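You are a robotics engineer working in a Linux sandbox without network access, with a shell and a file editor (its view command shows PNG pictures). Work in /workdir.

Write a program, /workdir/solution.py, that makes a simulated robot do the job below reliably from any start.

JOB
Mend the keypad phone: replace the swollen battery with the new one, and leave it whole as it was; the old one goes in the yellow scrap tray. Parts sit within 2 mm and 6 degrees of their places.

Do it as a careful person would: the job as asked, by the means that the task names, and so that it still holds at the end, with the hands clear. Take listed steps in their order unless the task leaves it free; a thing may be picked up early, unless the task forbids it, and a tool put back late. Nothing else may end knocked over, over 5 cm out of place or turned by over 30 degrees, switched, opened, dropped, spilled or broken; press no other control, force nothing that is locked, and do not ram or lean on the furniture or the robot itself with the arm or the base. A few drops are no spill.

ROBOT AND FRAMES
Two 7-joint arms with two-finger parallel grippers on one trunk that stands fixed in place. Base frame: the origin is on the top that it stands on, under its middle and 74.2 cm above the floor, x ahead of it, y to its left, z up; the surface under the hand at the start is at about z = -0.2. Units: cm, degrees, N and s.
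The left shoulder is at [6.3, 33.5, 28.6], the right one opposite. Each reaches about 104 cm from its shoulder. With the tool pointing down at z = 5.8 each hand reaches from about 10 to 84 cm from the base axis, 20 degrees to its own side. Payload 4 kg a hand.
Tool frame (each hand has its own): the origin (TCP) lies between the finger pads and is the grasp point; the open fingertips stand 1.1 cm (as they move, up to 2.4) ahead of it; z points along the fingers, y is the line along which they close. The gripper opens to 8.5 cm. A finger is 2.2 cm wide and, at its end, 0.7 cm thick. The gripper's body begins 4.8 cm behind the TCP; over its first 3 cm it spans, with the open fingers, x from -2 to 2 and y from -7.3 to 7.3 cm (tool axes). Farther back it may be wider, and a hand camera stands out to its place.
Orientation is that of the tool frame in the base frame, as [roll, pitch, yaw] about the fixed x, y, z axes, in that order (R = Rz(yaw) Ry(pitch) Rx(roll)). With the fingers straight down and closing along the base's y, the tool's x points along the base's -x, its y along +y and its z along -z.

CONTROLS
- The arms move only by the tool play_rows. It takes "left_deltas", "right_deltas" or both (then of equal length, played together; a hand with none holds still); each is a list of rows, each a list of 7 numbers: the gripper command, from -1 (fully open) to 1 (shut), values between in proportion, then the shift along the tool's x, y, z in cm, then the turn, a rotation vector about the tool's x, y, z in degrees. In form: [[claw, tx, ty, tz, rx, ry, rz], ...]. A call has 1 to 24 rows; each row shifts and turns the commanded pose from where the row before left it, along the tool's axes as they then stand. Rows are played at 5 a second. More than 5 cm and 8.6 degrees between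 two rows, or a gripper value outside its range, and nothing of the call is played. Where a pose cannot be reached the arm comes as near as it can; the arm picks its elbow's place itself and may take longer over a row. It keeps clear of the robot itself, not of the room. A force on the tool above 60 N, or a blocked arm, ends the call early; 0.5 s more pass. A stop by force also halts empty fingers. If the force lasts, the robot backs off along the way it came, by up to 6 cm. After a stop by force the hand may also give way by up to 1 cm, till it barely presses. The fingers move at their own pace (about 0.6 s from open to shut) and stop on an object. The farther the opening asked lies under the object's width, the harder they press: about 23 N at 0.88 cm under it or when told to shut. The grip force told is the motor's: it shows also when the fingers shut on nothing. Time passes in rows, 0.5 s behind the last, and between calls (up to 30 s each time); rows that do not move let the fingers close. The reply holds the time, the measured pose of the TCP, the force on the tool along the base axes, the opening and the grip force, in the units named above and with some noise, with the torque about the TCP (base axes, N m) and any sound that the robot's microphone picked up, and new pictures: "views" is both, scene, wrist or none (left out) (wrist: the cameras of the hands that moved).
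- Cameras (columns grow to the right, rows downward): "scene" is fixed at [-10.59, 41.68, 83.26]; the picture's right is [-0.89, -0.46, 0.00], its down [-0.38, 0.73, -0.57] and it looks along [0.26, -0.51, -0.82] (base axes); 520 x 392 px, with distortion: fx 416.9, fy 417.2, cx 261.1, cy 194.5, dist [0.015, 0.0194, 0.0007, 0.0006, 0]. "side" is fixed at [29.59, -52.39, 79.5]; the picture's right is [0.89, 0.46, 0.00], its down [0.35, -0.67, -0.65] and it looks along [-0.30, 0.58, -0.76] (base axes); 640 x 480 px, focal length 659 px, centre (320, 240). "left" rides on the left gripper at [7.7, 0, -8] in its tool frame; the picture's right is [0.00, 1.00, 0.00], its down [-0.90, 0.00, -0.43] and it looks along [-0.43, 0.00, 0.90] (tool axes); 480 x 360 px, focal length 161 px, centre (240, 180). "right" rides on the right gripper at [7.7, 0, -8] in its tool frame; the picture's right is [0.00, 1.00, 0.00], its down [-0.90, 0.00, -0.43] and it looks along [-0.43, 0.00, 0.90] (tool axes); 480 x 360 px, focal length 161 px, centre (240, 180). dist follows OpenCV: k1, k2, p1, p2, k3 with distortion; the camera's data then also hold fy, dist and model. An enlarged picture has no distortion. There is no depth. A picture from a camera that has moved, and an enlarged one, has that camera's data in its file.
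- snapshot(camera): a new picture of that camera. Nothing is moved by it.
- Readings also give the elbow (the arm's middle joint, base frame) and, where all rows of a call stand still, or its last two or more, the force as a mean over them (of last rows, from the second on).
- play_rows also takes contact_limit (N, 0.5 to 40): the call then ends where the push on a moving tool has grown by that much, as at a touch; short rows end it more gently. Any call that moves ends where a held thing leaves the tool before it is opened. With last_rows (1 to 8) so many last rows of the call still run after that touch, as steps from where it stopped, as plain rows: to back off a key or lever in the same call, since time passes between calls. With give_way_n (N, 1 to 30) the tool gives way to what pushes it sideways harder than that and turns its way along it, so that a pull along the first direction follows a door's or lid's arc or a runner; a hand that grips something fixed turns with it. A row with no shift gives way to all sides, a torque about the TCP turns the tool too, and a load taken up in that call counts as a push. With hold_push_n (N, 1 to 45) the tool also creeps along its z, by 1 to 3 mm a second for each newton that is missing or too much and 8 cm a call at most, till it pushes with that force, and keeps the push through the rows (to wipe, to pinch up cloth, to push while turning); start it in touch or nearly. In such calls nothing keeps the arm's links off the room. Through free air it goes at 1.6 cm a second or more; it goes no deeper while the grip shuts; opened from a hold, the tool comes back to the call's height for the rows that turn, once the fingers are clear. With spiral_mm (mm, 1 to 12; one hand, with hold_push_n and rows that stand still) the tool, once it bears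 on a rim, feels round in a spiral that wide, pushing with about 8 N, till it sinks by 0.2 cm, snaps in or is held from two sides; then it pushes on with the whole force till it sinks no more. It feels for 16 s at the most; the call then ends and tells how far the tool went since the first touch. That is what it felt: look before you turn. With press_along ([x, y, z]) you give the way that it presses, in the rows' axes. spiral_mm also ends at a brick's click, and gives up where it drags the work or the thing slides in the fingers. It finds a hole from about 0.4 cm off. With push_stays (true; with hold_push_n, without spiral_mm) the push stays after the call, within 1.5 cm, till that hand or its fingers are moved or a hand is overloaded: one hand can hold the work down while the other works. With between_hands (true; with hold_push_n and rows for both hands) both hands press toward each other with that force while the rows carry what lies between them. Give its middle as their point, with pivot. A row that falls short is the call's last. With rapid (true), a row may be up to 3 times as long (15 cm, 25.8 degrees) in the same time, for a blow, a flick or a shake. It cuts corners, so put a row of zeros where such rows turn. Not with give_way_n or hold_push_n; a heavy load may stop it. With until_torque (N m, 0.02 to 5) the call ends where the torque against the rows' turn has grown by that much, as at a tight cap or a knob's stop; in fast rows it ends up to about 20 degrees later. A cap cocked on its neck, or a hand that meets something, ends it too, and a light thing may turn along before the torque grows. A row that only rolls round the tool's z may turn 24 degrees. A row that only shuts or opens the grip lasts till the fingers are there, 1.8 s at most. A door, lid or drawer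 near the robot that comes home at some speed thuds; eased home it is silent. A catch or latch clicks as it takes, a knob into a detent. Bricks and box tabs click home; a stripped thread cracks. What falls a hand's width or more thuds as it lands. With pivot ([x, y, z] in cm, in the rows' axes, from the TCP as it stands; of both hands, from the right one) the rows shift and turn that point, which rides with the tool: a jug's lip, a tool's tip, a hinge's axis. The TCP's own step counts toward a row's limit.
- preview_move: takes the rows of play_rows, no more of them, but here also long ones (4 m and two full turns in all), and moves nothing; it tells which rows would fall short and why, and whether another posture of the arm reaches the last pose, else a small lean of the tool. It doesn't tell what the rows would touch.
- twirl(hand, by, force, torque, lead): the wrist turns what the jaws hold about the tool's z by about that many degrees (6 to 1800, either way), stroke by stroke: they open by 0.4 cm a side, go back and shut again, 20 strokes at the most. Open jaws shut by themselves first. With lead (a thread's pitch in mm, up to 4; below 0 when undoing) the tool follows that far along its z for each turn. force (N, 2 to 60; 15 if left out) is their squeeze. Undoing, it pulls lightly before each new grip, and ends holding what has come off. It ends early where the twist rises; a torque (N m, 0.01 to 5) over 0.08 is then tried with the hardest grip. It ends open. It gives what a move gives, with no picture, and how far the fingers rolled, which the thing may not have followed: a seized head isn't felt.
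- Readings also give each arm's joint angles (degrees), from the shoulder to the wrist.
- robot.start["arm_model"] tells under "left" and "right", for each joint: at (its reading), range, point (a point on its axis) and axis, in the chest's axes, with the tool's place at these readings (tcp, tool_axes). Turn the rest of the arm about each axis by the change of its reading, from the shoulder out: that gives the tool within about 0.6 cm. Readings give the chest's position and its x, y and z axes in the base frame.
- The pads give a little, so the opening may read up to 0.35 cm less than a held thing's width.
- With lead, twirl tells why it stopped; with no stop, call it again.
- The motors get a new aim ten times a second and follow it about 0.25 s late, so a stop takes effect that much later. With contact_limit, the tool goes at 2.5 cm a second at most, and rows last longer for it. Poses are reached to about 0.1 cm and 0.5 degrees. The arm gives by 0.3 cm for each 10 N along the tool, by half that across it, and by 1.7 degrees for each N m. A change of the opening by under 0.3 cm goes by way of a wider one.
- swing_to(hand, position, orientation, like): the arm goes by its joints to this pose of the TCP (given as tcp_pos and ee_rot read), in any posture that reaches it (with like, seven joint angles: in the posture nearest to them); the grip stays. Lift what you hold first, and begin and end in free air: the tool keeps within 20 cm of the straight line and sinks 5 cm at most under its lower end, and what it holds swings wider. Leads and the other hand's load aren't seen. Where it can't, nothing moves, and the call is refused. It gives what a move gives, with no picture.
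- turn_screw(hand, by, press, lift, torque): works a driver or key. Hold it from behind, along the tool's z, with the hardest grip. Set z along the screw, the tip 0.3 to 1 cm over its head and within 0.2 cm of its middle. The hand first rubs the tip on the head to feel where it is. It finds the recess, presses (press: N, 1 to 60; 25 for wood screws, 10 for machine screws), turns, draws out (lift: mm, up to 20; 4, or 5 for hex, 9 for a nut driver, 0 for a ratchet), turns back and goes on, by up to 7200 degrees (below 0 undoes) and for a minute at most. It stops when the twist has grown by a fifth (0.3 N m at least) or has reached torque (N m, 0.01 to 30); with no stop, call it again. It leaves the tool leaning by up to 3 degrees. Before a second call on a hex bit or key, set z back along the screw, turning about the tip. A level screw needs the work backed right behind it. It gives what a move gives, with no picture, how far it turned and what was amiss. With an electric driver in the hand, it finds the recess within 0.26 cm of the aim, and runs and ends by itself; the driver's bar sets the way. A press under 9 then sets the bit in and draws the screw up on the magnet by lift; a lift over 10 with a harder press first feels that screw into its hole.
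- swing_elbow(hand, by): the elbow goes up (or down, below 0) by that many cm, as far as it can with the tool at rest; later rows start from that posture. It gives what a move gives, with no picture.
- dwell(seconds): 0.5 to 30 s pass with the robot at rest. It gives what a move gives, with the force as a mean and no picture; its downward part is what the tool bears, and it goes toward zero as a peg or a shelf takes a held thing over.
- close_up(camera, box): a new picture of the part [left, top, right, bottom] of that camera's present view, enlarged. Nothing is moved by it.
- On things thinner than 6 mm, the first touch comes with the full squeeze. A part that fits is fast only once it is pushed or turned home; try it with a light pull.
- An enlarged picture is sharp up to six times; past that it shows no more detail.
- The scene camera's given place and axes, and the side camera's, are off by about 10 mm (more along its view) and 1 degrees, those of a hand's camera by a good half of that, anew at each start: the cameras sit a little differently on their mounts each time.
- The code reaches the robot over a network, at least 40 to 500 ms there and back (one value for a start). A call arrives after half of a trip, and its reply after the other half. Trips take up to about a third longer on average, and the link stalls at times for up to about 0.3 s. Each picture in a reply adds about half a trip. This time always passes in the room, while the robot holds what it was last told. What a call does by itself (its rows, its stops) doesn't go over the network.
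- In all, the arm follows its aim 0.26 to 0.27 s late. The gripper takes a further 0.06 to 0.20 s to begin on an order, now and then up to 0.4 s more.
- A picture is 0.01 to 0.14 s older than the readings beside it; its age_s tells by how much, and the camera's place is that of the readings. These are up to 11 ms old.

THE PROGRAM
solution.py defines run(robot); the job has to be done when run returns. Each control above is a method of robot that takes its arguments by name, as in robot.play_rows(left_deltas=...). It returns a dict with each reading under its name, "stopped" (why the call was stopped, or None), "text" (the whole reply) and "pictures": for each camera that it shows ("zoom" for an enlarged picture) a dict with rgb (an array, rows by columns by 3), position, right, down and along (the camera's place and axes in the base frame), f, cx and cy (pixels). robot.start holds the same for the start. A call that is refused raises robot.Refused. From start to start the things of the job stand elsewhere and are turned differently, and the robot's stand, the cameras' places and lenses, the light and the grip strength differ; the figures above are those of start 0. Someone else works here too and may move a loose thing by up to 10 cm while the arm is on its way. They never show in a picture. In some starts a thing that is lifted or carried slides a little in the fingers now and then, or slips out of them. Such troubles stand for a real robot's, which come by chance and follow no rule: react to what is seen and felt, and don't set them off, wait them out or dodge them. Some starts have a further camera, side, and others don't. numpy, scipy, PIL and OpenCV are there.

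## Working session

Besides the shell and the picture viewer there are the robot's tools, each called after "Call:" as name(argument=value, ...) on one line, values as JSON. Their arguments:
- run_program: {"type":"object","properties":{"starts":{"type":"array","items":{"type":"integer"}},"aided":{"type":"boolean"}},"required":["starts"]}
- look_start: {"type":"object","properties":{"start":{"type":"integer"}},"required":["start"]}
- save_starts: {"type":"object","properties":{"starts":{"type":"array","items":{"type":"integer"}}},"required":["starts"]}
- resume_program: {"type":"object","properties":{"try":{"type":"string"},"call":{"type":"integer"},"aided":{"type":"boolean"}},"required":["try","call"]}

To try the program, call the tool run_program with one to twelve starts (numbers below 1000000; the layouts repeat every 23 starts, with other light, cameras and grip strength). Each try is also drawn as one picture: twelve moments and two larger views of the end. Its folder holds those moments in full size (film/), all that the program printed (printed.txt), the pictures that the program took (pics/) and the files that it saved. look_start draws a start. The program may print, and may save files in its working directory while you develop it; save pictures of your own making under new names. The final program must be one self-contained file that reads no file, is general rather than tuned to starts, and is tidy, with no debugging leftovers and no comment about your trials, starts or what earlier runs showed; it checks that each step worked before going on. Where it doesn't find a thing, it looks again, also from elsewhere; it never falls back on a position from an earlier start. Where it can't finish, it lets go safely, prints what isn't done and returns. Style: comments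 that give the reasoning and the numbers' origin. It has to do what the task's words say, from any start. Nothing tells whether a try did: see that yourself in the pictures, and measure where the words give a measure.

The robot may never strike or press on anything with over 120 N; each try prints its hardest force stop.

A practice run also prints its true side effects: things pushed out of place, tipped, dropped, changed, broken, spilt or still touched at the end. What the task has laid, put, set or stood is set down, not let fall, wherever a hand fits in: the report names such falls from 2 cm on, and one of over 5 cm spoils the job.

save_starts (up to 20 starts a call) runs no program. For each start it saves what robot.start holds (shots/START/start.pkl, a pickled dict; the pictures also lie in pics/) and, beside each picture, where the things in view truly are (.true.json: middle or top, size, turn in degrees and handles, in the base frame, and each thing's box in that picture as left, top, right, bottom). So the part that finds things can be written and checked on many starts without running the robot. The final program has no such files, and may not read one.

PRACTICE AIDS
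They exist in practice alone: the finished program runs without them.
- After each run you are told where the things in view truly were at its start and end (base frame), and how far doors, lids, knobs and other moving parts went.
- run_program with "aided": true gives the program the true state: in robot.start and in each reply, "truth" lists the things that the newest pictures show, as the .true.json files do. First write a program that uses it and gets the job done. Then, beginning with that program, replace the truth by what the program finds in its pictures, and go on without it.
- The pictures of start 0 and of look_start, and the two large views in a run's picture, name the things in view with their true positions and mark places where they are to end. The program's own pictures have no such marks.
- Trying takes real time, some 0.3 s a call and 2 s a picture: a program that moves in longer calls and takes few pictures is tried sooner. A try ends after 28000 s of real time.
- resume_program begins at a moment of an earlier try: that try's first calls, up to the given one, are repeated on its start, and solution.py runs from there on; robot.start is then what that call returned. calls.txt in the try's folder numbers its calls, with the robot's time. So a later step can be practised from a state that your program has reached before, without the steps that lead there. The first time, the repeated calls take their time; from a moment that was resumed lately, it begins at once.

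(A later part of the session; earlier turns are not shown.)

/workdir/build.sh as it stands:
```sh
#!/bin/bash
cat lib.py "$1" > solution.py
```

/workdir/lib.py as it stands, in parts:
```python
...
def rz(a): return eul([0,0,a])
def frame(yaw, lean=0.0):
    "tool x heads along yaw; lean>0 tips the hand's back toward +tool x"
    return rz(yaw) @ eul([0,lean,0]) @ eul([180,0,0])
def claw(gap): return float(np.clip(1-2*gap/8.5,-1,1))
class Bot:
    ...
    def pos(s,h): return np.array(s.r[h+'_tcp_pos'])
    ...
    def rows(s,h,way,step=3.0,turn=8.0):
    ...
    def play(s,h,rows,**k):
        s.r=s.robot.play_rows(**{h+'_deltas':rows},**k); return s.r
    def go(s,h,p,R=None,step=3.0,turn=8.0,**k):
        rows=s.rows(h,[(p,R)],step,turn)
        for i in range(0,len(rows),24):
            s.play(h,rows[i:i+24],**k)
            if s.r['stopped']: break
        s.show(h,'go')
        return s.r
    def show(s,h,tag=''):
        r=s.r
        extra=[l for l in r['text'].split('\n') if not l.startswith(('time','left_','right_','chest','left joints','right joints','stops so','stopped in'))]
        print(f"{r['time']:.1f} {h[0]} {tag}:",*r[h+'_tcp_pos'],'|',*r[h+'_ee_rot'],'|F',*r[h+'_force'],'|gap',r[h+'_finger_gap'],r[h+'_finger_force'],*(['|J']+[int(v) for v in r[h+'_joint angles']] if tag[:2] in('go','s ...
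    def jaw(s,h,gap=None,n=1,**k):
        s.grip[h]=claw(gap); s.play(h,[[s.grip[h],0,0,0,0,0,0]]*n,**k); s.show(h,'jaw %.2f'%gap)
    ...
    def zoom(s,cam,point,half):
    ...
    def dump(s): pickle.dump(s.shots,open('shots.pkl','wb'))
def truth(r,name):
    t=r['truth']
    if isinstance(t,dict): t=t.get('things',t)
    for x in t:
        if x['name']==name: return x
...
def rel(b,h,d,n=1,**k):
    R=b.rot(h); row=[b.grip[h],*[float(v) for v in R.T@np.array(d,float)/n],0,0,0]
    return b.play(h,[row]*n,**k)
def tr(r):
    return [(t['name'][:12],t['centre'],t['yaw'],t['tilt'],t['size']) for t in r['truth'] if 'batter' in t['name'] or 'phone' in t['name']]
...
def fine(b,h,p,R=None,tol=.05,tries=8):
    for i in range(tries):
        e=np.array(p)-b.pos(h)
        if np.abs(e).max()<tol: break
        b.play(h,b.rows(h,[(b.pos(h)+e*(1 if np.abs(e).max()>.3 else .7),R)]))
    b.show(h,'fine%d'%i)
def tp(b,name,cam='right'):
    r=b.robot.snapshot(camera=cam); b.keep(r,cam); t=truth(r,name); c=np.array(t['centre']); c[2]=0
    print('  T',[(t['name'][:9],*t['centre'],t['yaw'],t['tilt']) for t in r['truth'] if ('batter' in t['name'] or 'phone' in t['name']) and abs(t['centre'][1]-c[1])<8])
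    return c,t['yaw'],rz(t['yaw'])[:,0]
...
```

```bash
cd /workdir; cat e14.py; echo ------; cat geo.py; echo -----; cat tri.py; echo ----; cat mont.py
```

```text
def run(robot):
    b=Bot(robot); b.grip['right']=claw(4.4); b.grip['left']=claw(2.5)
    c,yaw,ax=tp(b,'red keypad phone','left'); R=frame(yaw)
    p=c+ax*1.4
    fine(b,'left',p+Z*4.0,R,.04)
    b.go('left',p+Z*2.8,R,step=.1,contact_limit=6)
    for i in range(4):
        rel(b,'left',[0,0,-.1]); b.show('left','press')
    rel(b,'left',[0,0,.4]); b.show('left','back'); 
    rel(b,'left',[0,0,.4]); b.show('left','pull'); tp(b,'red keypad phone','left')
    b.go('left',p+Z*2.8,R,step=.1,contact_limit=6)
    b.jaw('left',4.2); rel(b,'left',[0,0,3]); tp(b,'red keypad phone','left'); b.zoom('left',c+Z,6)
    b.go('left',[18,5,20]); path(b,'left',[30,34,30],-112,-90)
    b.go('right',[22,-5,20],frame(-175)); b.go('right',[19,22,7]); b.jaw('right',5.6)
    c,yaw,ax=tp(b,'battery cover'); R=frame(yaw)
    fine(b,'right',c+Z*2.4,R,.06); b.jaw('right',3.6,2); rel(b,'right',[0,0,4]);
    path(b,'right',[16,-5.5,6.5],-175,-112)
    c,yaw,ax=tp(b,'red keypad phone'); R=frame(yaw); p=c+ax*1.6
    fine(b,'right',p+Z*4.3,R,.04); b.zoom('right',c+Z*1.7,6); tp(b,'red keypad phone')
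    b.dump()
------
from lib import *
import pickle, itertools
st=pickle.load(open('shots/1/start.pkl','rb'))
def boxes(gap):
    h=gap/2; t=tip(gap); k=6.3+.15*gap; out=[]
    for s in(1,-1):
        out+= [[(-1.1,s*h,t-4),(1.1,s*(h+1.3),t-.6)],[(-1.1,s*h,t-1),(1.1,s*(h+.7),t)],[(-1.5,s*h,t-6.2),(1.5,s*(h+3.5),t-4.2)],[(-1.3,s*2,-8.6),(1.3,s*k,t-6.2)]]
    out+=[[(-2,-4.3,-10.7),(2,4.3,-4.8)],[(-5.7,-1.8,-12.5),(-3.2,1.8,-8.6)],[(3.5,-1.4,-13),(10,1.4,-8)],[(3,-4.6,-17.2),(7.9,4.6,-14.5)]]
    return np.sort(np.array(out,float),axis=1)
def cloud(gap):
    pts=[]
    for lo,hi in boxes(gap):
        g=[np.linspace(a,c,max(2,int((c-a)/1.2)+2)) for a,c in zip(lo,hi)]
        pts.append(np.array(list(itertools.product(*g))))
    a=np.linspace(0,2*np.pi,20,endpoint=False)
    for z in np.arange(-10.6,-31,-2): pts.append(np.c_[3.85*np.cos(a),3.85*np.sin(a),0*a+z])
    return np.vstack(pts)
def dbox(P,lo,hi):
    d=np.maximum(lo-P,P-hi); return np.linalg.norm(np.maximum(d,0),axis=-1)+np.minimum(d.max(-1),0)
def dhand(P,p,R,gap):
    Q=(P-p)@R; d=np.min([dbox(Q,lo,hi) for lo,hi in boxes(gap)],axis=0)
    rr=np.hypot(Q[:,0],Q[:,1])-3.85; zz=Q[:,2]+10.6
    return np.minimum(d,np.hypot(np.maximum(rr,0),np.maximum(zz,0))+np.minimum(np.maximum(rr,zz),0))
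def room(P):
    return dict(plate=dbox(P,np.array([-11,-2.8,7]),np.array([8.3,2.8,9.8])).min(),
      ped=np.maximum(np.hypot(P[:,0],P[:,1])-5.3,P[:,2]-8).min(),
      leaf=((22.8-P[:,0])*.82+P[:,2]*.574).min(),
      tray=dbox(P,np.array([-5,6.5,0]),np.array([21,27,3])).min())
if __name__=='__main__':
  res=[]
  for yaw in(-110,-120,-130):
   for cx,cy in((17,-4),(17,-2),(17,0),(16,-4)):
    c=np.array([cx,cy,0.]); ax=rz(yaw)[:,0]; R=frame(yaw); pr=c+ax*2.2+Z*3.2
    CR=cloud(5.6)@R.T+pr; rr=room(CR); qr,_=like(st,'right',pr,R,-10)
    best=[]
    for dh in(-40,-20,0,20):
     for lean in(25,32,40,48):
      for roll in range(-180,180,20):
        g=0.0
        L=frame2(yaw+180+dh+roll,yaw+180+dh,lean)
        cs=np.array([[sx*1.1,sy*(g/2+.7),2.4] for sx in(1,-1) for sy in(1,-1)])@L.T
        pl=c-ax*3.6+Z*1.7-cs[cs[:,2].argmin()]
        CL=cloud(g)@L.T+pl; hi=CL[CL[:,2]>3.5]
        hh=min(dhand(hi,pr,R,5.6).min(),dhand(hi,pr+Z*1.5,R,4.6).min())
        rm=room(CL); rm['tray']=room(CL[np.linalg.norm(CL-pl,axis=1)>4])['tray']
        m=min(hh,*rm.values())
        if m>0.8:
            q,e=like(st,'left',pl,L)
            if q[3]<140 and abs(q[6])<160: best.append((round(m,1),round(hh,1),dh,lean,roll,q.astype(int)))
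    best.sort(key=lambda t:-t[0]); print(yaw,cx,cy,'R',{k:round(float(v),1) for k,v in rr.items()},qr.astype(int))
    for t in best[:3]: print('     ',*t)
-----
import json,numpy as np
np.set_printoptions(precision=2,suppress=True)
def cam(f): return {k:np.array(v) if isinstance(v,list) else v for k,v in json.load(open(f)).items()}
def ray(c,u,v):
    d=c['along']+c['right']*(u-c['cx'])/c['f']+c['down']*(v-c['cy'])/c['f']; return c['position'],d/np.linalg.norm(d)
def tri(obs):
    A=np.zeros((3,3));b=np.zeros(3)
    for o,d in obs:
        P=np.eye(3)-np.outer(d,d);A+=P;b+=P@o
    x=np.linalg.solve(A,b); return x,[round(float(np.linalg.norm(np.cross(x-o,d))),2) for o,d in obs]
def onz(r,z): o,d=r; return o+d*(z-o[2])/d[2]
if __name__=='__main__':
    P='runs/005_start1/pics/'
    c3,c7,c12=[cam(P+f'{n}_right.json') for n in('003','007','012')]
    z6=cam('runs/004_start1/pics/006_zoom.json'); k=520/640
    z5=cam('runs/003_start0/pics/005_zoom.json')
    print('plate -y corner',tri([ray(c7,(1592-960)/2,318/2),ray(c12,752/2,(1225-720)/2),ray(z6,(1703-1280)*k,(610-480)*k),ray(z5,(972-640)*k,(695-480)*k)]))
    print('plate +y corner',tri([ray(c7,(1585-960)/2,405/2),ray(z6,(1645-1280)*k,(553-480)*k),ray(z5,(940-640)*k,(765-480)*k)]))
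    print('post foot',tri([ray(c7,(1740-960)/2,365/2),ray(z6,(1540-1280)*k,(660-480)*k),ray(z5,(1080-640)*k,(780-480)*k)]))
    print('pedestal',onz(ray(c7,(1567-960)/2,312/2),0),onz(ray(c12,653/2,(1125-720)/2),0))
    print('wall',onz(ray(c3,228/2,175/2),-.2),onz(ray(c3,260/2,300/2),-.2))
    print('leaflet',onz(ray(c3,440/2,270/2),-.2),onz(ray(c3,457/2,535/2),-.2),onz(ray(c3,265/2,270/2),-.2))
    print('mat',onz(ray(c3,451/2,150/2),0),onz(ray(c3,724/2,150/2),0),onz(ray(c3,463/2,545/2),0))
    print('rect',[onz(ray(c7,(u-960)/2,v/2),0) for u,v in((1360,180),(1532,179),(1381,409),(1512,409))])
    print('pad',[onz(ray(c3,u/2,v/2),0.3) for u,v in((519,224),(588,224),(516,309),(577,309))])
    print('phone',[onz(ray(c7,(u-960)/2,v/2),1.7) for u,v in((1436,247),(1502,247),(1437,381),(1491,381))])
----
import cv2,numpy as np,glob,sys
def mont(fs,cols=3,size=(640,480),out='/tmp/m.png'):
    ims=[]
    for f in fs:
        im=cv2.resize(cv2.imread(f),size,interpolation=cv2.INTER_CUBIC); cv2.putText(im,f.split('/')[-1][:-4],(5,18),0,.55,(0,255,255),1); ims.append(im)
    while len(ims)%cols: ims.append(np.zeros_like(ims[0]))
    cv2.imwrite(out,np.vstack([np.hstack(ims[i:i+cols]) for i in range(0,len(ims),cols)]))
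if __name__=='__main__':
    cols=int(sys.argv[1]); w=int(sys.argv[2])
    mont(sys.argv[3:],cols,(w,w*3//4))
```

```bash
cd /workdir; cat > e15.py <<'E'
def run(robot):
    b=Bot(robot); b.grip['right']=claw(3.6); b.grip['left']=claw(4.2)
    c,yaw,ax=tp(b,'red keypad phone'); R=frame(yaw); p=c+ax*1.6
    print(tr(b.robot.snapshot(camera='right')))
    fine(b,'right',p+Z*4.2,R,.04)
    b.go('right',p+Z*2.8,R,step=.1,contact_limit=4)
    t=truth(b.robot.snapshot(camera='right'),'battery cover'); print(t['centre'],t['yaw'],t['tilt'])
    for i in range(7):
        rel(b,'right',[0,0,-.1]); b.show('right','press')
    t=truth(b.robot.snapshot(camera='right'),'battery cover'); print(t['centre'],t['yaw'],t['tilt'])
    b.zoom('right',c+Z*1.7,6)
    for i in range(4):
        rel(b,'right',[0,0,.25]); b.show('right','pull')
    c,yaw,ax=tp(b,'red keypad phone')
    b.go('right',p+Z*2.8,R,step=.1,contact_limit=3)
    b.jaw('right',5.6); rel(b,'right',[0,0,4]); b.zoom('right',c+Z*1.7,6)
    print(b.robot.snapshot(camera='right')['truth'])
    b.dump()
E
./build.sh e15.py; sed -n 120,140p runs/018_start2/calls.txt | cut -c1-200
```

```text
120 158.6 s play_rows
121 160.3 s play_rows
122 162.2 s play_rows
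123 162.4 s snapshot
124 163.6 s play_rows
125 164.6 s play_rows
126 165.5 s play_rows
127 166.5 s play_rows
128 167.5 s play_rows
129 168.4 s play_rows
130 169.3 s play_rows
131 169.5 s close_up
132 169.8 s snapshot
```

Call:
resume_program(try="runs/018_start2", call=130, aided=true)

```text
start 2: the program ran to its end; ended at 195 s after 30 calls; force stops 0; side effects: none; picture: runs/019_start2/film.png
truly, at the start (base frame, cm): red keypad phone middle [17.2, -2.8, 0.9], turned -110.0 degrees; new battery middle [12.5, -17.0, 1.5], turned -90.0 degrees; battery cover middle [16.7, -4.3, 1.3], turned -110.0 degrees; scrap top [13.3, 14.0, 0.4], turned -120.0 degrees; leaflet middle [34.1, 0.0, 13.1], turned -90.0 degrees; enamel mug middle [37.0, -31.0, 3.8], turned -125.0 degrees; yellow scrap tray middle [13.3, 14.0, 1.5], turned -120.0 degrees
truly, at the end (base frame, cm): red keypad phone middle [16.9, -4.1, 0.9], turned -112.0 degrees; new battery middle [16.4, -5.5, 1.2], turned -112.0 degrees; battery cover middle [16.3, -5.6, 1.3], turned -112.0 degrees; swollen battery middle [13.4, 13.9, 0.7], turned -125.0 degrees; scrap top [13.3, 14.0, 0.4], turned -120.0 degrees; leaflet middle [34.1, 0.0, 13.1], turned -90.0 degrees; yellow scrap tray middle [13.3, 14.0, 1.5], turned -120.0 degrees; enamel mug middle [37.0, -31.0, 3.8], turned -125.0 degrees; sticky notes middle [35.0, 48.0, 0.3], turned -73.0 degrees; back shell middle [4.2, 57.5, 1.4], turned -90.0 degrees
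11.9 |F -0.6 -1.4 5.7 |gap 4.63 30.3 
181.9 r press: 16.27 -5.46 3.41 | 180.0 0.1 -111.9 |F -0.9 -0.8 9.5 |gap 4.63 30.7 
182.9 r press: 16.27 -5.45 3.41 | 180.0 0.1 -111.9 |F -0.6 -1.4 9.5 |gap 4.63 30.6 
183.8 r press: 16.28 -5.44 3.41 | 180.0 0.1 -111.9 |F -0.9 -2.5 14.7 |gap 4.63 29.8 
184.7 r press: 16.29 -5.44 3.41 | -180.0 0.1 -111.8 |F 0.0 -0.8 14.0 |gap 4.63 30.7 
185.6 r press: 16.3 -5.43 3.4 | -180.0 0.1 -111.8 |F -2.6 -2.1 21.7 |gap 4.63 30.6 
[16.3, -5.4, 1.3] -112.0 0
187.2 r pull: 16.31 -5.42 3.41 | -180.0 0.1 -111.8 |F -2.3 -0.5 10.8 |gap 4.63 30.7 
188.1 r pull: 16.32 -5.42 3.39 | -180.0 0.1 -111.8 |F -0.6 -0.1 5.7 |gap 4.63 30.6 
189.0 r pull: 16.37 -5.52 3.49 | -179.9 0.0 -111.9 |F -0.2 -0.1 -1.3 |gap 4.63 30.9 
190.0 r pull: 16.36 -5.51 3.67 | 180.0 0.1 -111.9 |F 0.5 -0.1 -1.2 |gap 4.63 30.0 
  T [('red keypa', 16.9, -4.0, 1.1, -112.0, 0), ('new batte', 16.4, -5.4, 1.5, -112.0, 0), ('battery c', 16.3, -5.5, 1.6, -112.0, 0)]
192.0 r go: 16.34 -5.61 3.39 | 180.0 0.1 -111.9 |F 0.0 0.0 0.6 |gap 4.63 30.4 |J 59 31 -13 134 26 16 152 stopped in row 5 (right hand): touch
193.2 r jaw 5.60: 16.34 -5.61 3.38 | 180.0 0.1 -111.9 |F -0.9 0.2 0.5 |gap 5.56 0.0 
[{'name': 'red keypad phone', 'centre': [16.9, -4.1, 0.9], 'size': [10.8, 4.6, 1.7], 'yaw': -112.0, 'tilt': 0, 'foot_top_z': [0.0, 1.7]}, {'name': 'new battery', 'centre': [16.4, -5.5, 1.2], 'size': [5.3, 3.4, 0.6], 'yaw': -112.0, 'tilt': 0, 'foot_top_z': [0.9, 1.5]}, {'name': 'battery cover', 'centre': [16.3, -5.6, 1.3], 'size': [7.6, 4.6, 0.8], 'yaw': -112.0, 'tilt': 0, 'foot_top_z': [0.9, 1.7]}, {'name': 'swollen battery', 'centre': [13.4, 13.9, 0.7], 'size': [5.3, 3.4, 0.6], 'yaw': -125.0, 'tilt': 0, 'foot_top_z': [0.4, 1.1]}, {'name': 'scrap', 'top': [13.3, 14.0, 0.4], 'size': [11.9, 9.4], 'yaw': -120.0},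 {'name': 'leaflet', 'centre': [34.1, 0.0, 13.1], 'size': [42.0, 19.3, 26.5], 'yaw': -90.0, 'tilt': 0, 'foot_top_z': [-0.2, 26.3]}, {'name': 'yellow scrap tray', 'centre': [13.3, 14.0, 1.5], 'size': [12.5, 10.0, 3.0], 'yaw': -120.0, 'tilt': 0, 'foot_top_z': [0.0, 3.0]}, {'name': 'enamel mug', 'centre': [37.0, -31.0, 3.8], 'size': [11.8, 8.6, 8.0], 'yaw': -125.0, 'tilt': 0, 'foot_top_z': [-0.2, 7.8], 'handles': [[33.7, -35.7, 4.9]]}, {'name': 'sticky notes', 'centre': [35.0, 48.0, 0.3], 'size': [7.6, 7.6, 1.0], 'yaw': -73.0, 'tilt': 0, 'foot_top_z': [-0.2, 0.8]}, {'name': 'back shell', 'centre': [4.2, 57.5, 1.4], 'size': [13.2, 6.0, 0.4], 'yaw': -90.0, 'tilt': 0, 'foot_top_z': [1.2, 1.6]}]
```

```bash
cd /workdir; cut -c1-220 runs/019_start2/printed.txt | head -12; ls runs/019_start2/pics; python3 mont.py 3 520 runs/019_start2/pics/*.png
```

```text
  T [('red keypa', 16.9, -4.1, 0.9, -112.0, 0), ('new batte', 16.3, -5.5, 1.2, -112.0, 0), ('battery c', 16.2, -5.5, 2.2, -112.0, 0)]
[('red keypad p', [16.9, -4.1, 0.9], -112.0, 0, [10.8, 4.6, 1.7]), ('new battery', [16.3, -5.5, 1.2], -112.0, 0, [5.3, 3.4, 0.6]), ('battery cove', [16.2, -5.5, 2.2], -112.0, 0, [7.6, 4.6, 0.8]), ('swollen batt', [13.4, 
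175.9 r fine7: 16.31 -5.6 4.22 | -180.0 0.4 -111.9 |F -0.2 -0.3 -0.8 |gap 4.63 29.9 
178.8 r go: 16.26 -5.46 3.42 | 180.0 0.1 -111.9 |F 1.4 -0.5 0.4 |gap 4.63 30.1 |J 59 31 -13 134 25 16 152 stopped in row 11 (right hand): touch heard: snap
[16.3, -5.5, 1.3] -112.0 0
180.1 r press: 16.26 -5.45 3.42 | 180.0 0.1 -111.8 |F -2.0 1.1 3.0 |gap 4.63 30.3 
181.1 r press: 16.27 -5.46 3.41 | 180.0 0.1 -111.9 |F -0.6 -1.4 5.7 |gap 4.63 30.3 
181.9 r press: 16.27 -5.46 3.41 | 180.0 0.1 -111.9 |F -0.9 -0.8 9.5 |gap 4.63 30.7 
182.9 r press: 16.27 -5.45 3.41 | 180.0 0.1 -111.9 |F -0.6 -1.4 9.5 |gap 4.63 30.6 
183.8 r press: 16.28 -5.44 3.41 | 180.0 0.1 -111.9 |F -0.9 -2.5 14.7 |gap 4.63 29.8 
184.7 r press: 16.29 -5.44 3.41 | -180.0 0.1 -111.8 |F 0.0 -0.8 14.0 |gap 4.63 30.7 
185.6 r press: 16.3 -5.43 3.4 | -180.0 0.1 -111.8 |F -2.6 -2.1 21.7 |gap 4.63 30.6 
161_right.json
161_right.png
162_right.json
162_right.png
172_right.json
172_right.png
181_right.json
181_right.png
182_zoom.json
182_zoom.png
187_right.json
187_right.png
192_zoom.json
192_zoom.png
193_right.json
193_right.png
```

View /tmp/m.png

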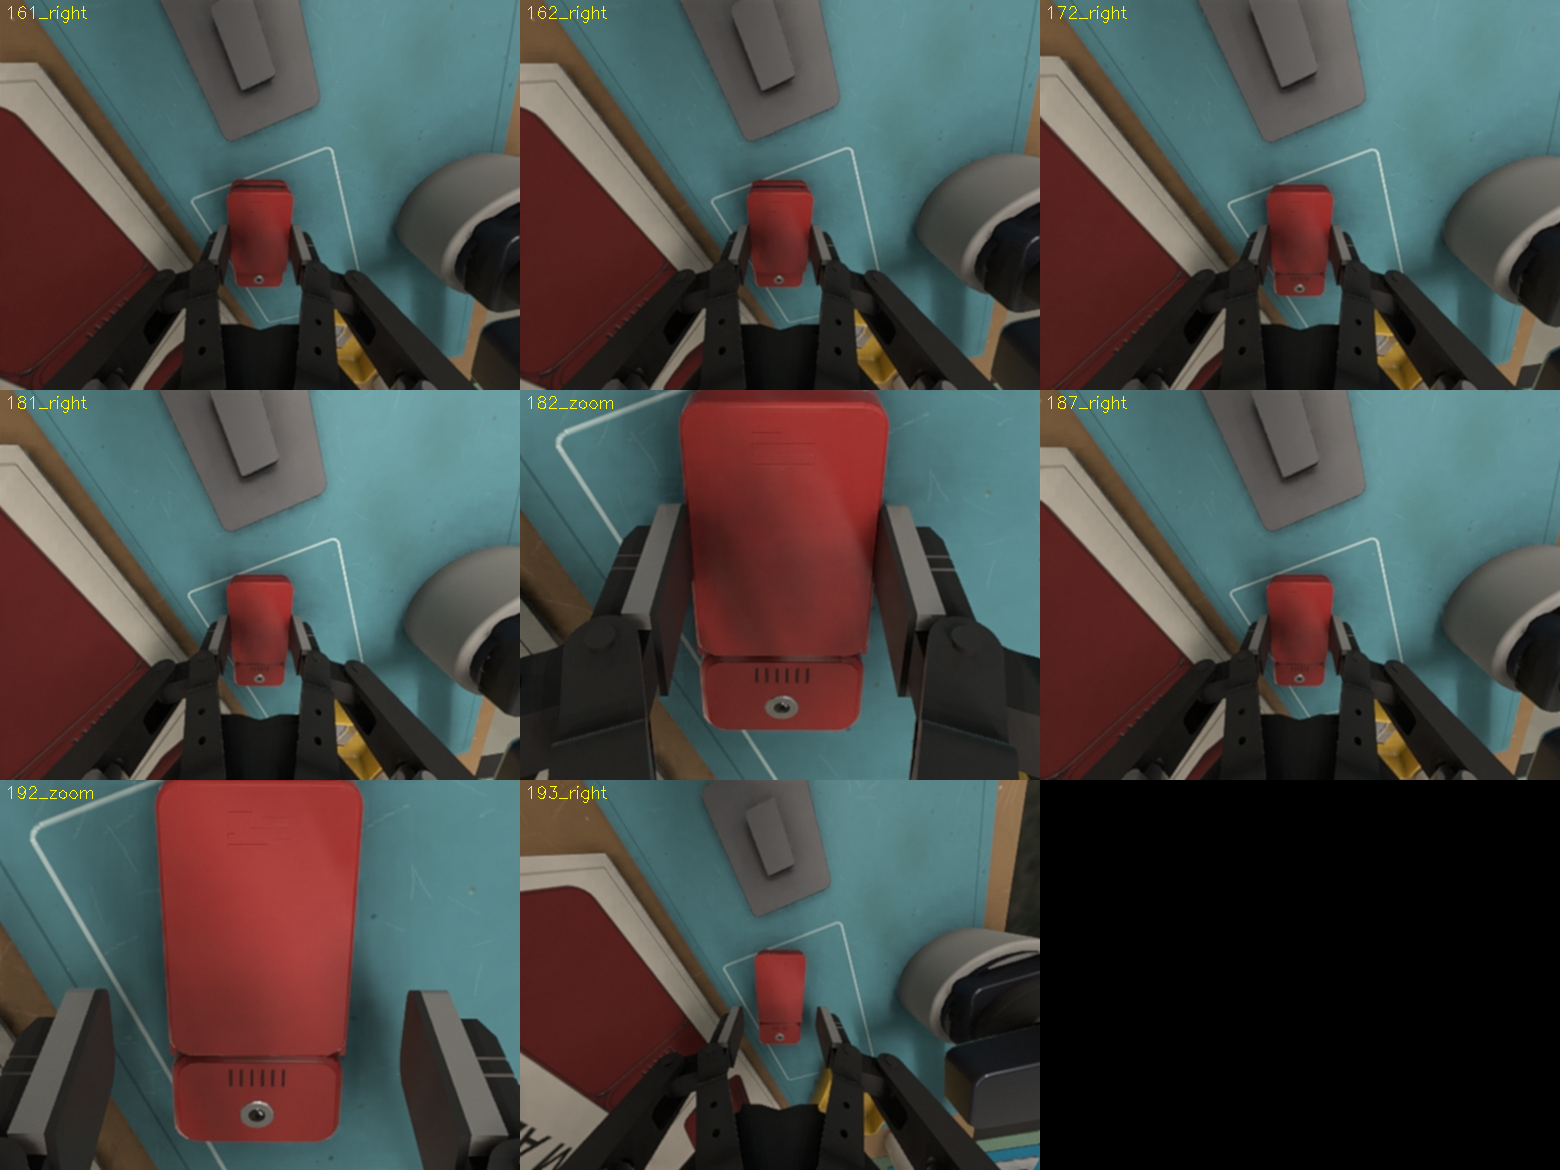

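```bash
cd /workdir; cat > e16.py <<'E'
def run(robot):
    b=Bot(robot); b.grip['right']=claw(3.6); b.grip['left']=claw(4.2)
    for da,dc,dy in [(-.5,0,0),(0,.5,0),(.6,0,0),(0,0,7),(-.3,0,0),(0,.3,0),(.4,0,0),(0,0,4),(-.2,0,0),(.2,.2,0)]:
        r=b.robot.snapshot(camera='right'); t=truth(r,'red keypad phone'); c=np.array(t['centre'])*[1,1,0]; yaw=t['yaw']; A=rz(yaw)
        R=frame(yaw+dy); p=c+A@[1.6+da,dc,0]
        print('== try',da,dc,dy,t['centre'],yaw)
        for i in range(5):
            e=p+Z*4.3-b.pos('right')
            if np.abs(e).max()<.05: break
            b.play('right',b.rows('right',[(b.pos('right')+e*(1 if np.abs(e).max()>.3 else .7),R)]))
        b.play('right',b.rows('right',[(p+Z*2.8,R)],.1),contact_limit=5)
        print('  touch',(b.pos('right')-c)@A,b.r['right_force'],'snap' in b.r['text'])
        sn='snap' in b.r['text']
        if not sn:
            rel(b,'right',[0,0,-.4],4); print('  press',(b.pos('right')-c)@A,b.r['right_force'],'snap' in b.r['text']); sn='snap' in b.r['text']
        r=b.zoom('right',c+Z*1.7,6); print('  ',[(t['name'][:5],t['centre'],t['yaw'],t['tilt']) for t in r['truth'] if 'cover' in t['name'] or 'phone' in t['name']])
        if sn: break
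        rel(b,'right',[0,0,1.0])
    b.dump()
E
./build.sh e16.py
```

```text
(no output)
```

Call:
resume_program(try="runs/018_start2", call=130, aided=true)

```text
start 2: the program ran to its end; ended at 251 s after 77 calls; force stops 0; side effects: kp door is still touched; picture: runs/020_start2/film.png
truly, at the start (base frame, cm): red keypad phone middle [17.2, -2.8, 0.9], turned -110.0 degrees; new battery middle [12.5, -17.0, 1.5], turned -90.0 degrees; battery cover middle [16.7, -4.3, 1.3], turned -110.0 degrees; scrap top [13.3, 14.0, 0.4], turned -120.0 degrees; leaflet middle [34.1, 0.0, 13.1], turned -90.0 degrees; enamel mug middle [37.0, -31.0, 3.8], turned -125.0 degrees; yellow scrap tray middle [13.3, 14.0, 1.5], turned -120.0 degrees
truly, at the end (base frame, cm): red keypad phone middle [17.1, -3.2, 0.9], turned -111.0 degrees; battery cover middle [16.5, -4.7, 1.3], turned -111.0 degrees; swollen battery middle [13.4, 13.9, 0.7], turned -125.0 degrees; scrap top [13.3, 14.0, 0.4], turned -120.0 degrees; leaflet middle [34.1, 0.0, 13.1], turned -90.0 degrees; yellow scrap tray middle [13.3, 14.0, 1.5], turned -120.0 degrees; enamel mug middle [37.0, -31.0, 3.8], turned -125.0 degrees; sticky notes middle [35.0, 48.0, 0.3], turned -73.0 degrees; back shell middle [4.2, 57.5, 1.4], turned -90.0 degrees
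== try -0.5 0 0 [16.9, -4.1, 0.9] -112.0
  touch [1.123 0.022 3.98 ] [-0.7, -0.2, 2.1] False
  press [1.079 0.026 3.72 ] [0.6, -0.8, 8.5] False
   [('red k', [17.0, -4.0, 0.8], -112.0, 0), ('batte', [16.5, -5.1, 1.6], -112.0, 1)]
== try 0 0.5 0 [16.9, -4.0, 0.9] -112.0
  touch [1.538 0.546 3.91 ] [0.6, -0.3, 0.8] False
  press [1.493 0.549 3.86 ] [-0.4, -1.3, 11.5] False
   [('red k', [16.9, -3.9, 0.8], -112.0, 0), ('batte', [16.9, -5.6, 1.8], -112.0, 0)]
== try 0.6 0 0 [16.9, -3.9, 0.9] -112.0
  touch [2.199 0.004 3.41 ] [0.3, -0.8, 1.4] False
  press [ 2.149 -0.006  3.37 ] [-0.7, -0.4, 11.6] False
   [('red k', [16.9, -3.9, 0.8], -112.0, 0), ('batte', [16.1, -5.9, 1.3], -112.0, 0)]
== try 0 0 7 [16.9, -4.0, 0.9] -112.0
  touch [1.634 0.067 3.81 ] [0.6, 0.4, 0.8] False
  press [1.612 0.069 3.79 ] [-0.7, -1.8, 10.6] False
   [('red k', [16.9, -3.9, 0.8], -112.0, 0), ('batte', [16.4, -5.5, 1.7], -105.0, 0)]
== try -0.3 0 0 [16.9, -3.9, 0.9] -112.0
  touch [ 1.345 -0.018  3.77 ] [0.0, -0.8, 1.4] False
  press [ 1.296 -0.005  3.72 ] [-0.1, 0.9, 8.9] False
   [('red k', [17.0, -3.9, 0.8], -112.0, 0), ('batte', [16.4, -5.1, 1.6], -112.0, 0)]
== try 0 0.3 0 [17.0, -3.9, 0.9] -112.0
  touch [1.525 0.336 3.79 ] [0.6, -0.6, 0.9] False
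  press [1.448 0.261 3.76 ] [-0.8, -2.0, 10.2] False
   [('red k', [16.9, -3.8, 0.8], -112.0, 0), ('batte', [16.7, -5.3, 1.7], -112.0, 0)]
== try 0.4 0 0 [16.9, -3.8, 0.9] -112.0
  touch [ 2.021 -0.036  3.4  ] [0.3, -0.8, 0.5] False
  press [ 1.989 -0.038  3.37 ] [-0.8, 0.3, 8.9] False
   [('red k', [16.9, -3.8, 0.8], -112.0, 0), ('batte', [16.2, -5.6, 1.3], -112.0, 0)]
== try 0 0 4 [16.9, -3.8, 0.9] -112.0
  touch [1.552 0.002 3.79 ] [1.2, 0.5, 1.2] False
  press [1.53  0.003 3.76 ] [0.0, -0.4, 9.2] False
   [('red k', [16.8, -3.7, 0.9], -112.0, 0), ('batte', [16.3, -5.2, 1.7], -108.0, 0)]
== try -0.2 0 0 [16.8, -3.7, 0.9] -111.0
  touch [ 1.377 -0.071  3.77 ] [-0.9, -1.7, 1.1] False
  press [ 1.325 -0.048  3.69 ] [-0.1, 0.7, 11.8] False
   [('red k', [16.8, -3.7, 0.8], -111.0, 0), ('batte', [16.3, -4.9, 1.6], -111.0, 1)]
== try 0.2 0.2 0 [17.0, -3.0, 0.9] -111.0
  touch [1.868 0.128 3.66 ] [-0.4, 0.8, -0.5] False
  press [1.785 0.15  3.42 ] [0.0, 0.9, 2.8] True
   [('red k', [17.1, -3.2, 0.9], -111.0, 0), ('batte', [16.5, -4.7, 1.3], -111.0, 1)]
```

```bash
cd /workdir; python3 mont.py 4 400 runs/020_start2/pics/*zoom.png
```

```text
(no output)
```

View /tmp/m.png

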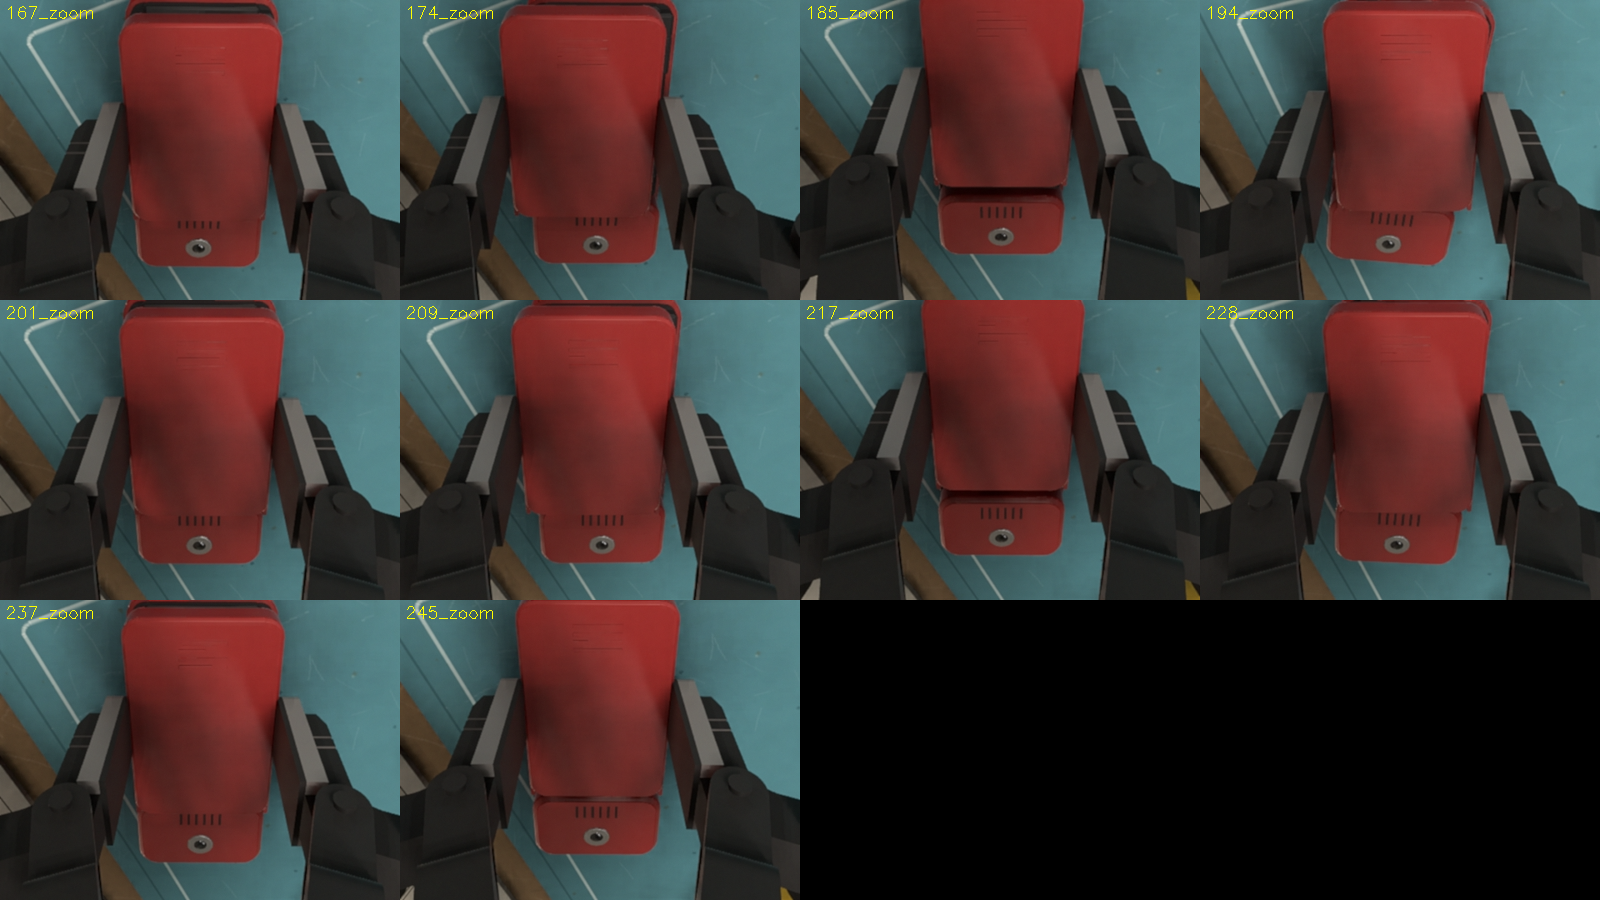

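```bash
cd /workdir; cat > /tmp/a.py <<'E'
import pickle,json,numpy as np
for s in range(23):
    st=pickle.load(open(f'shots/{s}/start.pkl','rb'))
    print(s,*[ (h[0],[round(v) for v in st[h+'_tcp_pos']],[round(v) for v in st[h+'_joint angles']],[round(v) for v in st[h+'_elbow']]) for h in('left','right')])
for s in range(23):
    st=pickle.load(open(f'shots/{s}/start.pkl','rb'))
    print(s,[(k,p['rgb'].shape[:2],round(p['f'],1),'dist' in p) for k,p in st['pictures'].items()], st['chest position'])
st=pickle.load(open('shots/0/start.pkl','rb'))
print(st.keys()); print(st['pictures']['left'].keys()); print(st['arm_model'])
E
python3 /tmp/a.py
```

```text
0 ('l', [37, 6, 35], [31, 15, -14, 82, 4, 83, 136], [15, 28, 69]) ('r', [36, -29, 25], [-109, -40, -74, 114, -39, 82, -134], [14, -7, 61])
1 ('l', [35, 13, 35], [9, 7, -28, 92, 4, 81, 142], [11, 33, 70]) ('r', [34, -16, 27], [0, 7, -33, 108, 4, 67, 145], [10, -33, 70])
2 ('l', [37, 6, 27], [33, 16, -9, 95, 3, 69, 137], [16, 27, 69]) ('r', [39, -25, 35], [128, -35, 73, 97, 33, 93, 125], [21, -51, 63])
3 ('l', [33, 19, 29], [18, 1, -10, 108, 0, 71, 152], [7, 33, 71]) ('r', [36, -10, 33], [18, 12, -24, 90, 5, 79, 138], [14, -31, 70])
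4 ('l', [36, 12, 35], [12, 8, -26, 91, 4, 82, 141], [12, 33, 70]) ('r', [34, -15, 32], [2, 6, -33, 99, 3, 76, 145], [10, -33, 70])
5 ('l', [36, 11, 35], [18, 10, -23, 89, 4, 82, 139], [13, 31, 70]) ('r', [39, -25, 34], [-45, 36, -101, 95, 35, 92, 123], [22, -51, 63])
6 ('l', [27, 27, 28], [55, -14, 29, 122, 7, 71, 151], [1, 41, 70]) ('r', [37, -7, 35], [30, 14, -13, 84, 3, 83, 137], [15, -29, 70])
7 ('l', [36, 12, 35], [10, 9, -29, 91, 4, 82, 140], [12, 33, 70]) ('r', [33, -18, 33], [26, 0, -3, 102, 0, 78, 151], [6, -34, 71])
8 ('l', [37, 3, 29], [42, 18, -2, 87, 1, 74, 136], [16, 24, 69]) ('r', [36, -29, 35], [120, -40, 63, 101, 35, 97, 122], [20, -55, 61])
9 ('l', [37, 7, 30], [28, 15, -16, 91, 4, 75, 135], [16, 28, 69]) ('r', [37, -27, 32], [-110, -44, -65, 101, -39, 98, -135], [15, -5, 59])
10 ('l', [36, 10, 35], [20, 11, -22, 88, 4, 82, 138], [13, 31, 70]) ('r', [33, -18, 27], [5, 5, -26, 110, 2, 66, 148], [9, -33, 71])
11 ('l', [36, 11, 35], [15, 10, -25, 89, 4, 82, 139], [13, 32, 70]) ('r', [33, -18, 31], [11, 2, -19, 103, 1, 75, 150], [7, -33, 71])
12 ('l', [38, 1, 28], [34, 22, -17, 85, 6, 74, 129], [19, 25, 68]) ('r', [35, -30, 30], [-104, -33, -69, 108, -30, 86, -139], [10, -10, 64])
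13 ('l', [37, 9, 35], [21, 12, -21, 87, 4, 82, 138], [14, 31, 70]) ('r', [38, -26, 35], [126, -38, 69, 98, 35, 96, 122], [22, -53, 62])
14 ('l', [36, 9, 35], [22, 11, -19, 87, 4, 82, 138], [14, 30, 70]) ('r', [39, -24, 35], [-43, 16, -74, 92, 15, 83, 148], [13, -41, 69])
15 ('l', [35, 14, 35], [6, 7, -31, 93, 4, 81, 143], [11, 33, 70]) ('r', [34, -16, 31], [2, 6, -33, 100, 3, 75, 145], [10, -34, 71])
16 ('l', [37, 5, 32], [32, 16, -14, 85, 4, 80, 134], [16, 27, 69]) ('r', [37, -27, 35], [122, -36, 68, 100, 34, 95, 124], [20, -54, 63])
17 ('l', [39, 24, 32], [-29, 10, -51, 97, 8, 77, 157], [11, 37, 70]) ('r', [34, -16, 24], [1, 10, -35, 110, 6, 62, 142], [13, -34, 70])
18 ('l', [39, 24, 32], [-8, 7, -27, 98, 3, 76, 161], [11, 34, 71]) ('r', [37, -9, 35], [23, 12, -18, 86, 4, 82, 138], [14, -30, 70])
19 ('l', [36, 10, 33], [21, 11, -20, 90, 4, 80, 139], [13, 31, 70]) ('r', [32, -19, 24], [3, 4, -26, 115, 2, 61, 150], [9, -33, 71])
20 ('l', [35, 30, 35], [108, -30, 66, 103, 27, 90, 135], [13, 52, 65]) ('r', [37, -8, 35], [25, 12, -17, 86, 4, 82, 138], [14, -30, 70])
21 ('l', [34, 17, 32], [16, 2, -15, 102, 1, 75, 149], [8, 33, 70]) ('r', [35, -13, 35], [9, 7, -28, 92, 3, 81, 142], [11, -33, 70])
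22 ('l', [36, 10, 35], [15, 11, -26, 88, 5, 82, 138], [13, 32, 70]) ('r', [39, -25, 32], [-46, 38, -102, 98, 37, 91, 122], [23, -52, 62])
0 [('scene', (392, 520), 416.9, True), ('right', (360, 480), 160.8, False), ('left', (360, 480), 160.8, False), ('side', (480, 640), 659.4, False)] [0.0, -0.01, 28.58]
1 [('scene', (392, 520), 484.8, True), ('right', (360, 480), 160.8, False), ('left', (360, 480), 160.8, False), ('side', (480, 640), 659.4, False)] [0.0, -0.01, 28.58]
2 [('scene', (392, 520), 450.6, True), ('right', (360, 480), 160.8, False), ('left', (360, 480), 160.8, False), ('side', (480, 640), 584.3, False)] [-0.01, -0.0, 28.58]
3 [('scene', (392, 520), 489.9, True), ('right', (360, 480), 160.8, False), ('left', (360, 480), 160.8, False), ('side', (480, 640), 659.4, False)] [0.01, 0.01, 28.58]
4 [('scene', (392, 520), 437.0, True), ('right', (360, 480), 160.8, False), ('left', (360, 480), 160.8, False), ('side', (480, 640), 659.4, False)] [-0.0, 0.0, 28.58]
5 [('scene', (392, 520), 421.0, True), ('right', (360, 480), 160.8, False), ('left', (360, 480), 160.8, False), ('side', (480, 640), 540.8, False)] [0.01, 0.01, 28.57]
6 [('scene', (392, 520), 461.5, True), ('right', (360, 480), 160.8, False), ('left', (360, 480), 160.8, False), ('side', (480, 640), 620.0, False)] [0.0, -0.0, 28.57]
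7 [('scene', (392, 520), 418.1, True), ('right', (360, 480), 160.8, False), ('left', (360, 480), 160.8, False), ('side', (480, 640), 567.5, False)] [-0.02, -0.0, 28.58]
8 [('scene', (392, 520), 433.7, True), ('right', (360, 480), 160.8, False), ('left', (360, 480), 160.8, False), ('side', (480, 640), 659.4, False)] [0.02, -0.01, 28.59]
9 [('scene', (392, 520), 439.0, True), ('right', (360, 480), 160.8, False), ('left', (360, 480), 160.8, False), ('side', (480, 640), 659.4, False)] [0.0, 0.0, 28.58]
10 [('scene', (392, 520), 523.2, True), ('right', (360, 480), 160.8, False), ('left', (360, 480), 160.8, False), ('side', (480, 640), 618.2, False)] [0.01, 0.0, 28.6]
11 [('scene', (392, 520), 463.7, True), ('right', (360, 480), 160.8, False), ('left', (360, 480), 160.8, False), ('side', (480, 640), 612.1, False)] [0.01, 0.01, 28.57]
12 [('scene', (392, 520), 442.1, True), ('right', (360, 480), 160.8, False), ('left', (360, 480), 160.8, False), ('side', (480, 640), 659.4, False)] [-0.01, 0.02, 28.56]
13 [('scene', (392, 520), 397.7, True), ('right', (360, 480), 160.8, False), ('left', (360, 480), 160.8, False), ('side', (480, 640), 554.3, False)] [-0.03, 0.0, 28.59]
14 [('scene', (392, 520), 523.2, True), ('right', (360, 480), 160.8, False), ('left', (360, 480), 160.8, False), ('side', (480, 640), 659.4, False)] [0.0, -0.0, 28.59]
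15 [('scene', (392, 520), 433.2, True), ('right', (360, 480), 160.8, False), ('left', (360, 480), 160.8, False), ('side', (480, 640), 659.4, False)] [-0.0, 0.01, 28.57]
16 [('scene', (392, 520), 415.2, True), ('right', (360, 480), 160.8, False), ('left', (360, 480), 160.8, False), ('side', (480, 640), 577.0, False)] [0.0, -0.01, 28.57]
17 [('scene', (392, 520), 510.7, True), ('right', (360, 480), 160.8, False), ('left', (360, 480), 160.8, False), ('side', (480, 640), 659.4, False)] [0.02, 0.0, 28.58]
18 [('scene', (392, 520), 441.4, True), ('right', (360, 480), 160.8, False), ('left', (360, 480), 160.8, False), ('side', (480, 640), 659.4, False)] [0.01, -0.0, 28.58]
19 [('scene', (392, 520), 476.4, True), ('right', (360, 480), 160.8, False), ('left', (360, 480), 160.8, False), ('side', (480, 640), 596.9, False)] [0.01, -0.0, 28.57]
20 [('scene', (392, 520), 523.2, True), ('right', (360, 480), 160.8, False), ('left', (360, 480), 160.8, False), ('side', (480, 640), 659.4, False)] [-0.01, -0.0, 28.58]
21 [('scene', (392, 520), 427.7, True), ('right', (360, 480), 160.8, False), ('left', (360, 480), 160.8, False), ('side', (480, 640), 649.8, False)] [0.01, -0.0, 28.57]
22 [('scene', (392, 520), 419.8, True), ('right', (360, 480), 160.8, False), ('left', (360, 480), 160.8, False), ('side', (480, 640), 659.4, False)] [0.0, 0.01, 28.6]
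dict_keys(['stopped', 'text', 'time', 'left_tcp_pos', 'left_ee_rot', 'left_force', 'left_torque', 'left_finger_gap', 'left_finger_force', 'left_joint angles', 'left_elbow', 'right_tcp_pos', 'right_ee_rot', 'right_force', 'right_torque', 'right_finger_gap', 'right_finger_force', 'right_joint angles', 'right_elbow', 'chest position', 'chest axes', 'pictures', 'arm_model'])
dict_keys(['position', 'right', 'down', 'along', 'f', 'cx', 'cy', 'age_s', 'rgb'])
{'left': {'at': [30.78, 14.72, -13.67, 82.38, 3.46, 83.31, 135.6], 'range': [[-175.0, 175.0], [-126.0, 126.0], [-175.0, 175.0], [2.0, 145.0], [-175.0, 175.0], [-117.0, 117.0], [-175.0, 175.0]], 'point': [[6.0, 33.0, -12.83], [6.28, 33.46, 0.0], [11.19, 31.27, 20.35], [15.34, 28.08, 40.74], [29.69, 13.14, 38.35], [37.19, 5.76, 37.11], [37.18, 5.75, 20.37]], 'axis': [[0.0, 0.0, -1.0], [0.5117, 0.8592, 0.0], [0.2183, -0.13, 0.9672], [0.6936, 0.7179, -0.06], [0.7094, -0.6951, -0.1165], [0.6999, 0.7143, -0.0001], [-0.0001, 0.0, -1.0]], 'slides': [False, False, False, False, False, False, False], 'tcp': [37.17, 5.75, 6.16], 'tool_axes': [[-1.0, 0.0003, 0.0001], [0.0003, 1.0, 0.0], [-0.0001, 0.0, -1.0]]}, 'right': {'at': [-109.04, -40.0, -73.96, 113.73, -38.7, 81.57, -133.7], 'range': [[-175.0, 175.0], [-126.0, 126.0], [-175.0, 175.0], [2.0, 145.0], [-175.0, 175.0], [-117.0, 117.0], [-175.0, 175.0]], 'point': [[6.0, -33.0, -12.83], [5.49, -32.82, 0.0], [9.3, -19.83, 16.12], [14.03, -6.67, 31.84], [28.61, -21.17, 28.41], [35.87, -28.73, 26.87], [35.91, -28.72, 10.12]], 'axis': [[0.0, 0.0, 1.0], [0.9453, -0.3262, 0.0], [-0.2097, -0.6076, -0.7661], [0.5013, 0.6059, -0.6177], [-0.6842, 0.7146, 0.1457], [0.7225, 0.6914, 0.0011], [-0.0014, 0.0, 1.0]], 'slides': [False, False, False, False, False, False, False], 'tcp': [35.93, -28.72, -4.08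], 'tool_axes': [[-1.0, -0.0007, -0.0014], [-0.0007, 1.0, 0.0], [0.0014, 0.0, -1.0]]}}
```

```bash
cd /workdir; for r in 008_start3 015_start2 016_start2 018_start2; do echo $r $(ls runs/$r/pics | grep png | grep -v scene | tr '\n' ' '); done; python3 mont.py 4 480 $(ls runs/015_start2/pics/*zoom.png runs/016_start2/pics/*zoom.png runs/018_start2/pics/*zoom.png runs/008_start3/pics/*zoom.png| head -16)
```

```text
008_start3 081_zoom.png 082_zoom.png 083_zoom.png 085_zoom.png 089_zoom.png 091_zoom.png
015_start2 053_right.png 054_zoom.png 059_right.png 074_right.png
016_start2 084_right.png 085_zoom.png 087_zoom.png 096_zoom.png 097_left.png 102_zoom.png 104_left.png 113_zoom.png 114_left.png
018_start2 116_left.png 128_left.png 133_left.png 134_zoom.png 141_right.png 152_right.png 160_zoom.png 161_right.png
```

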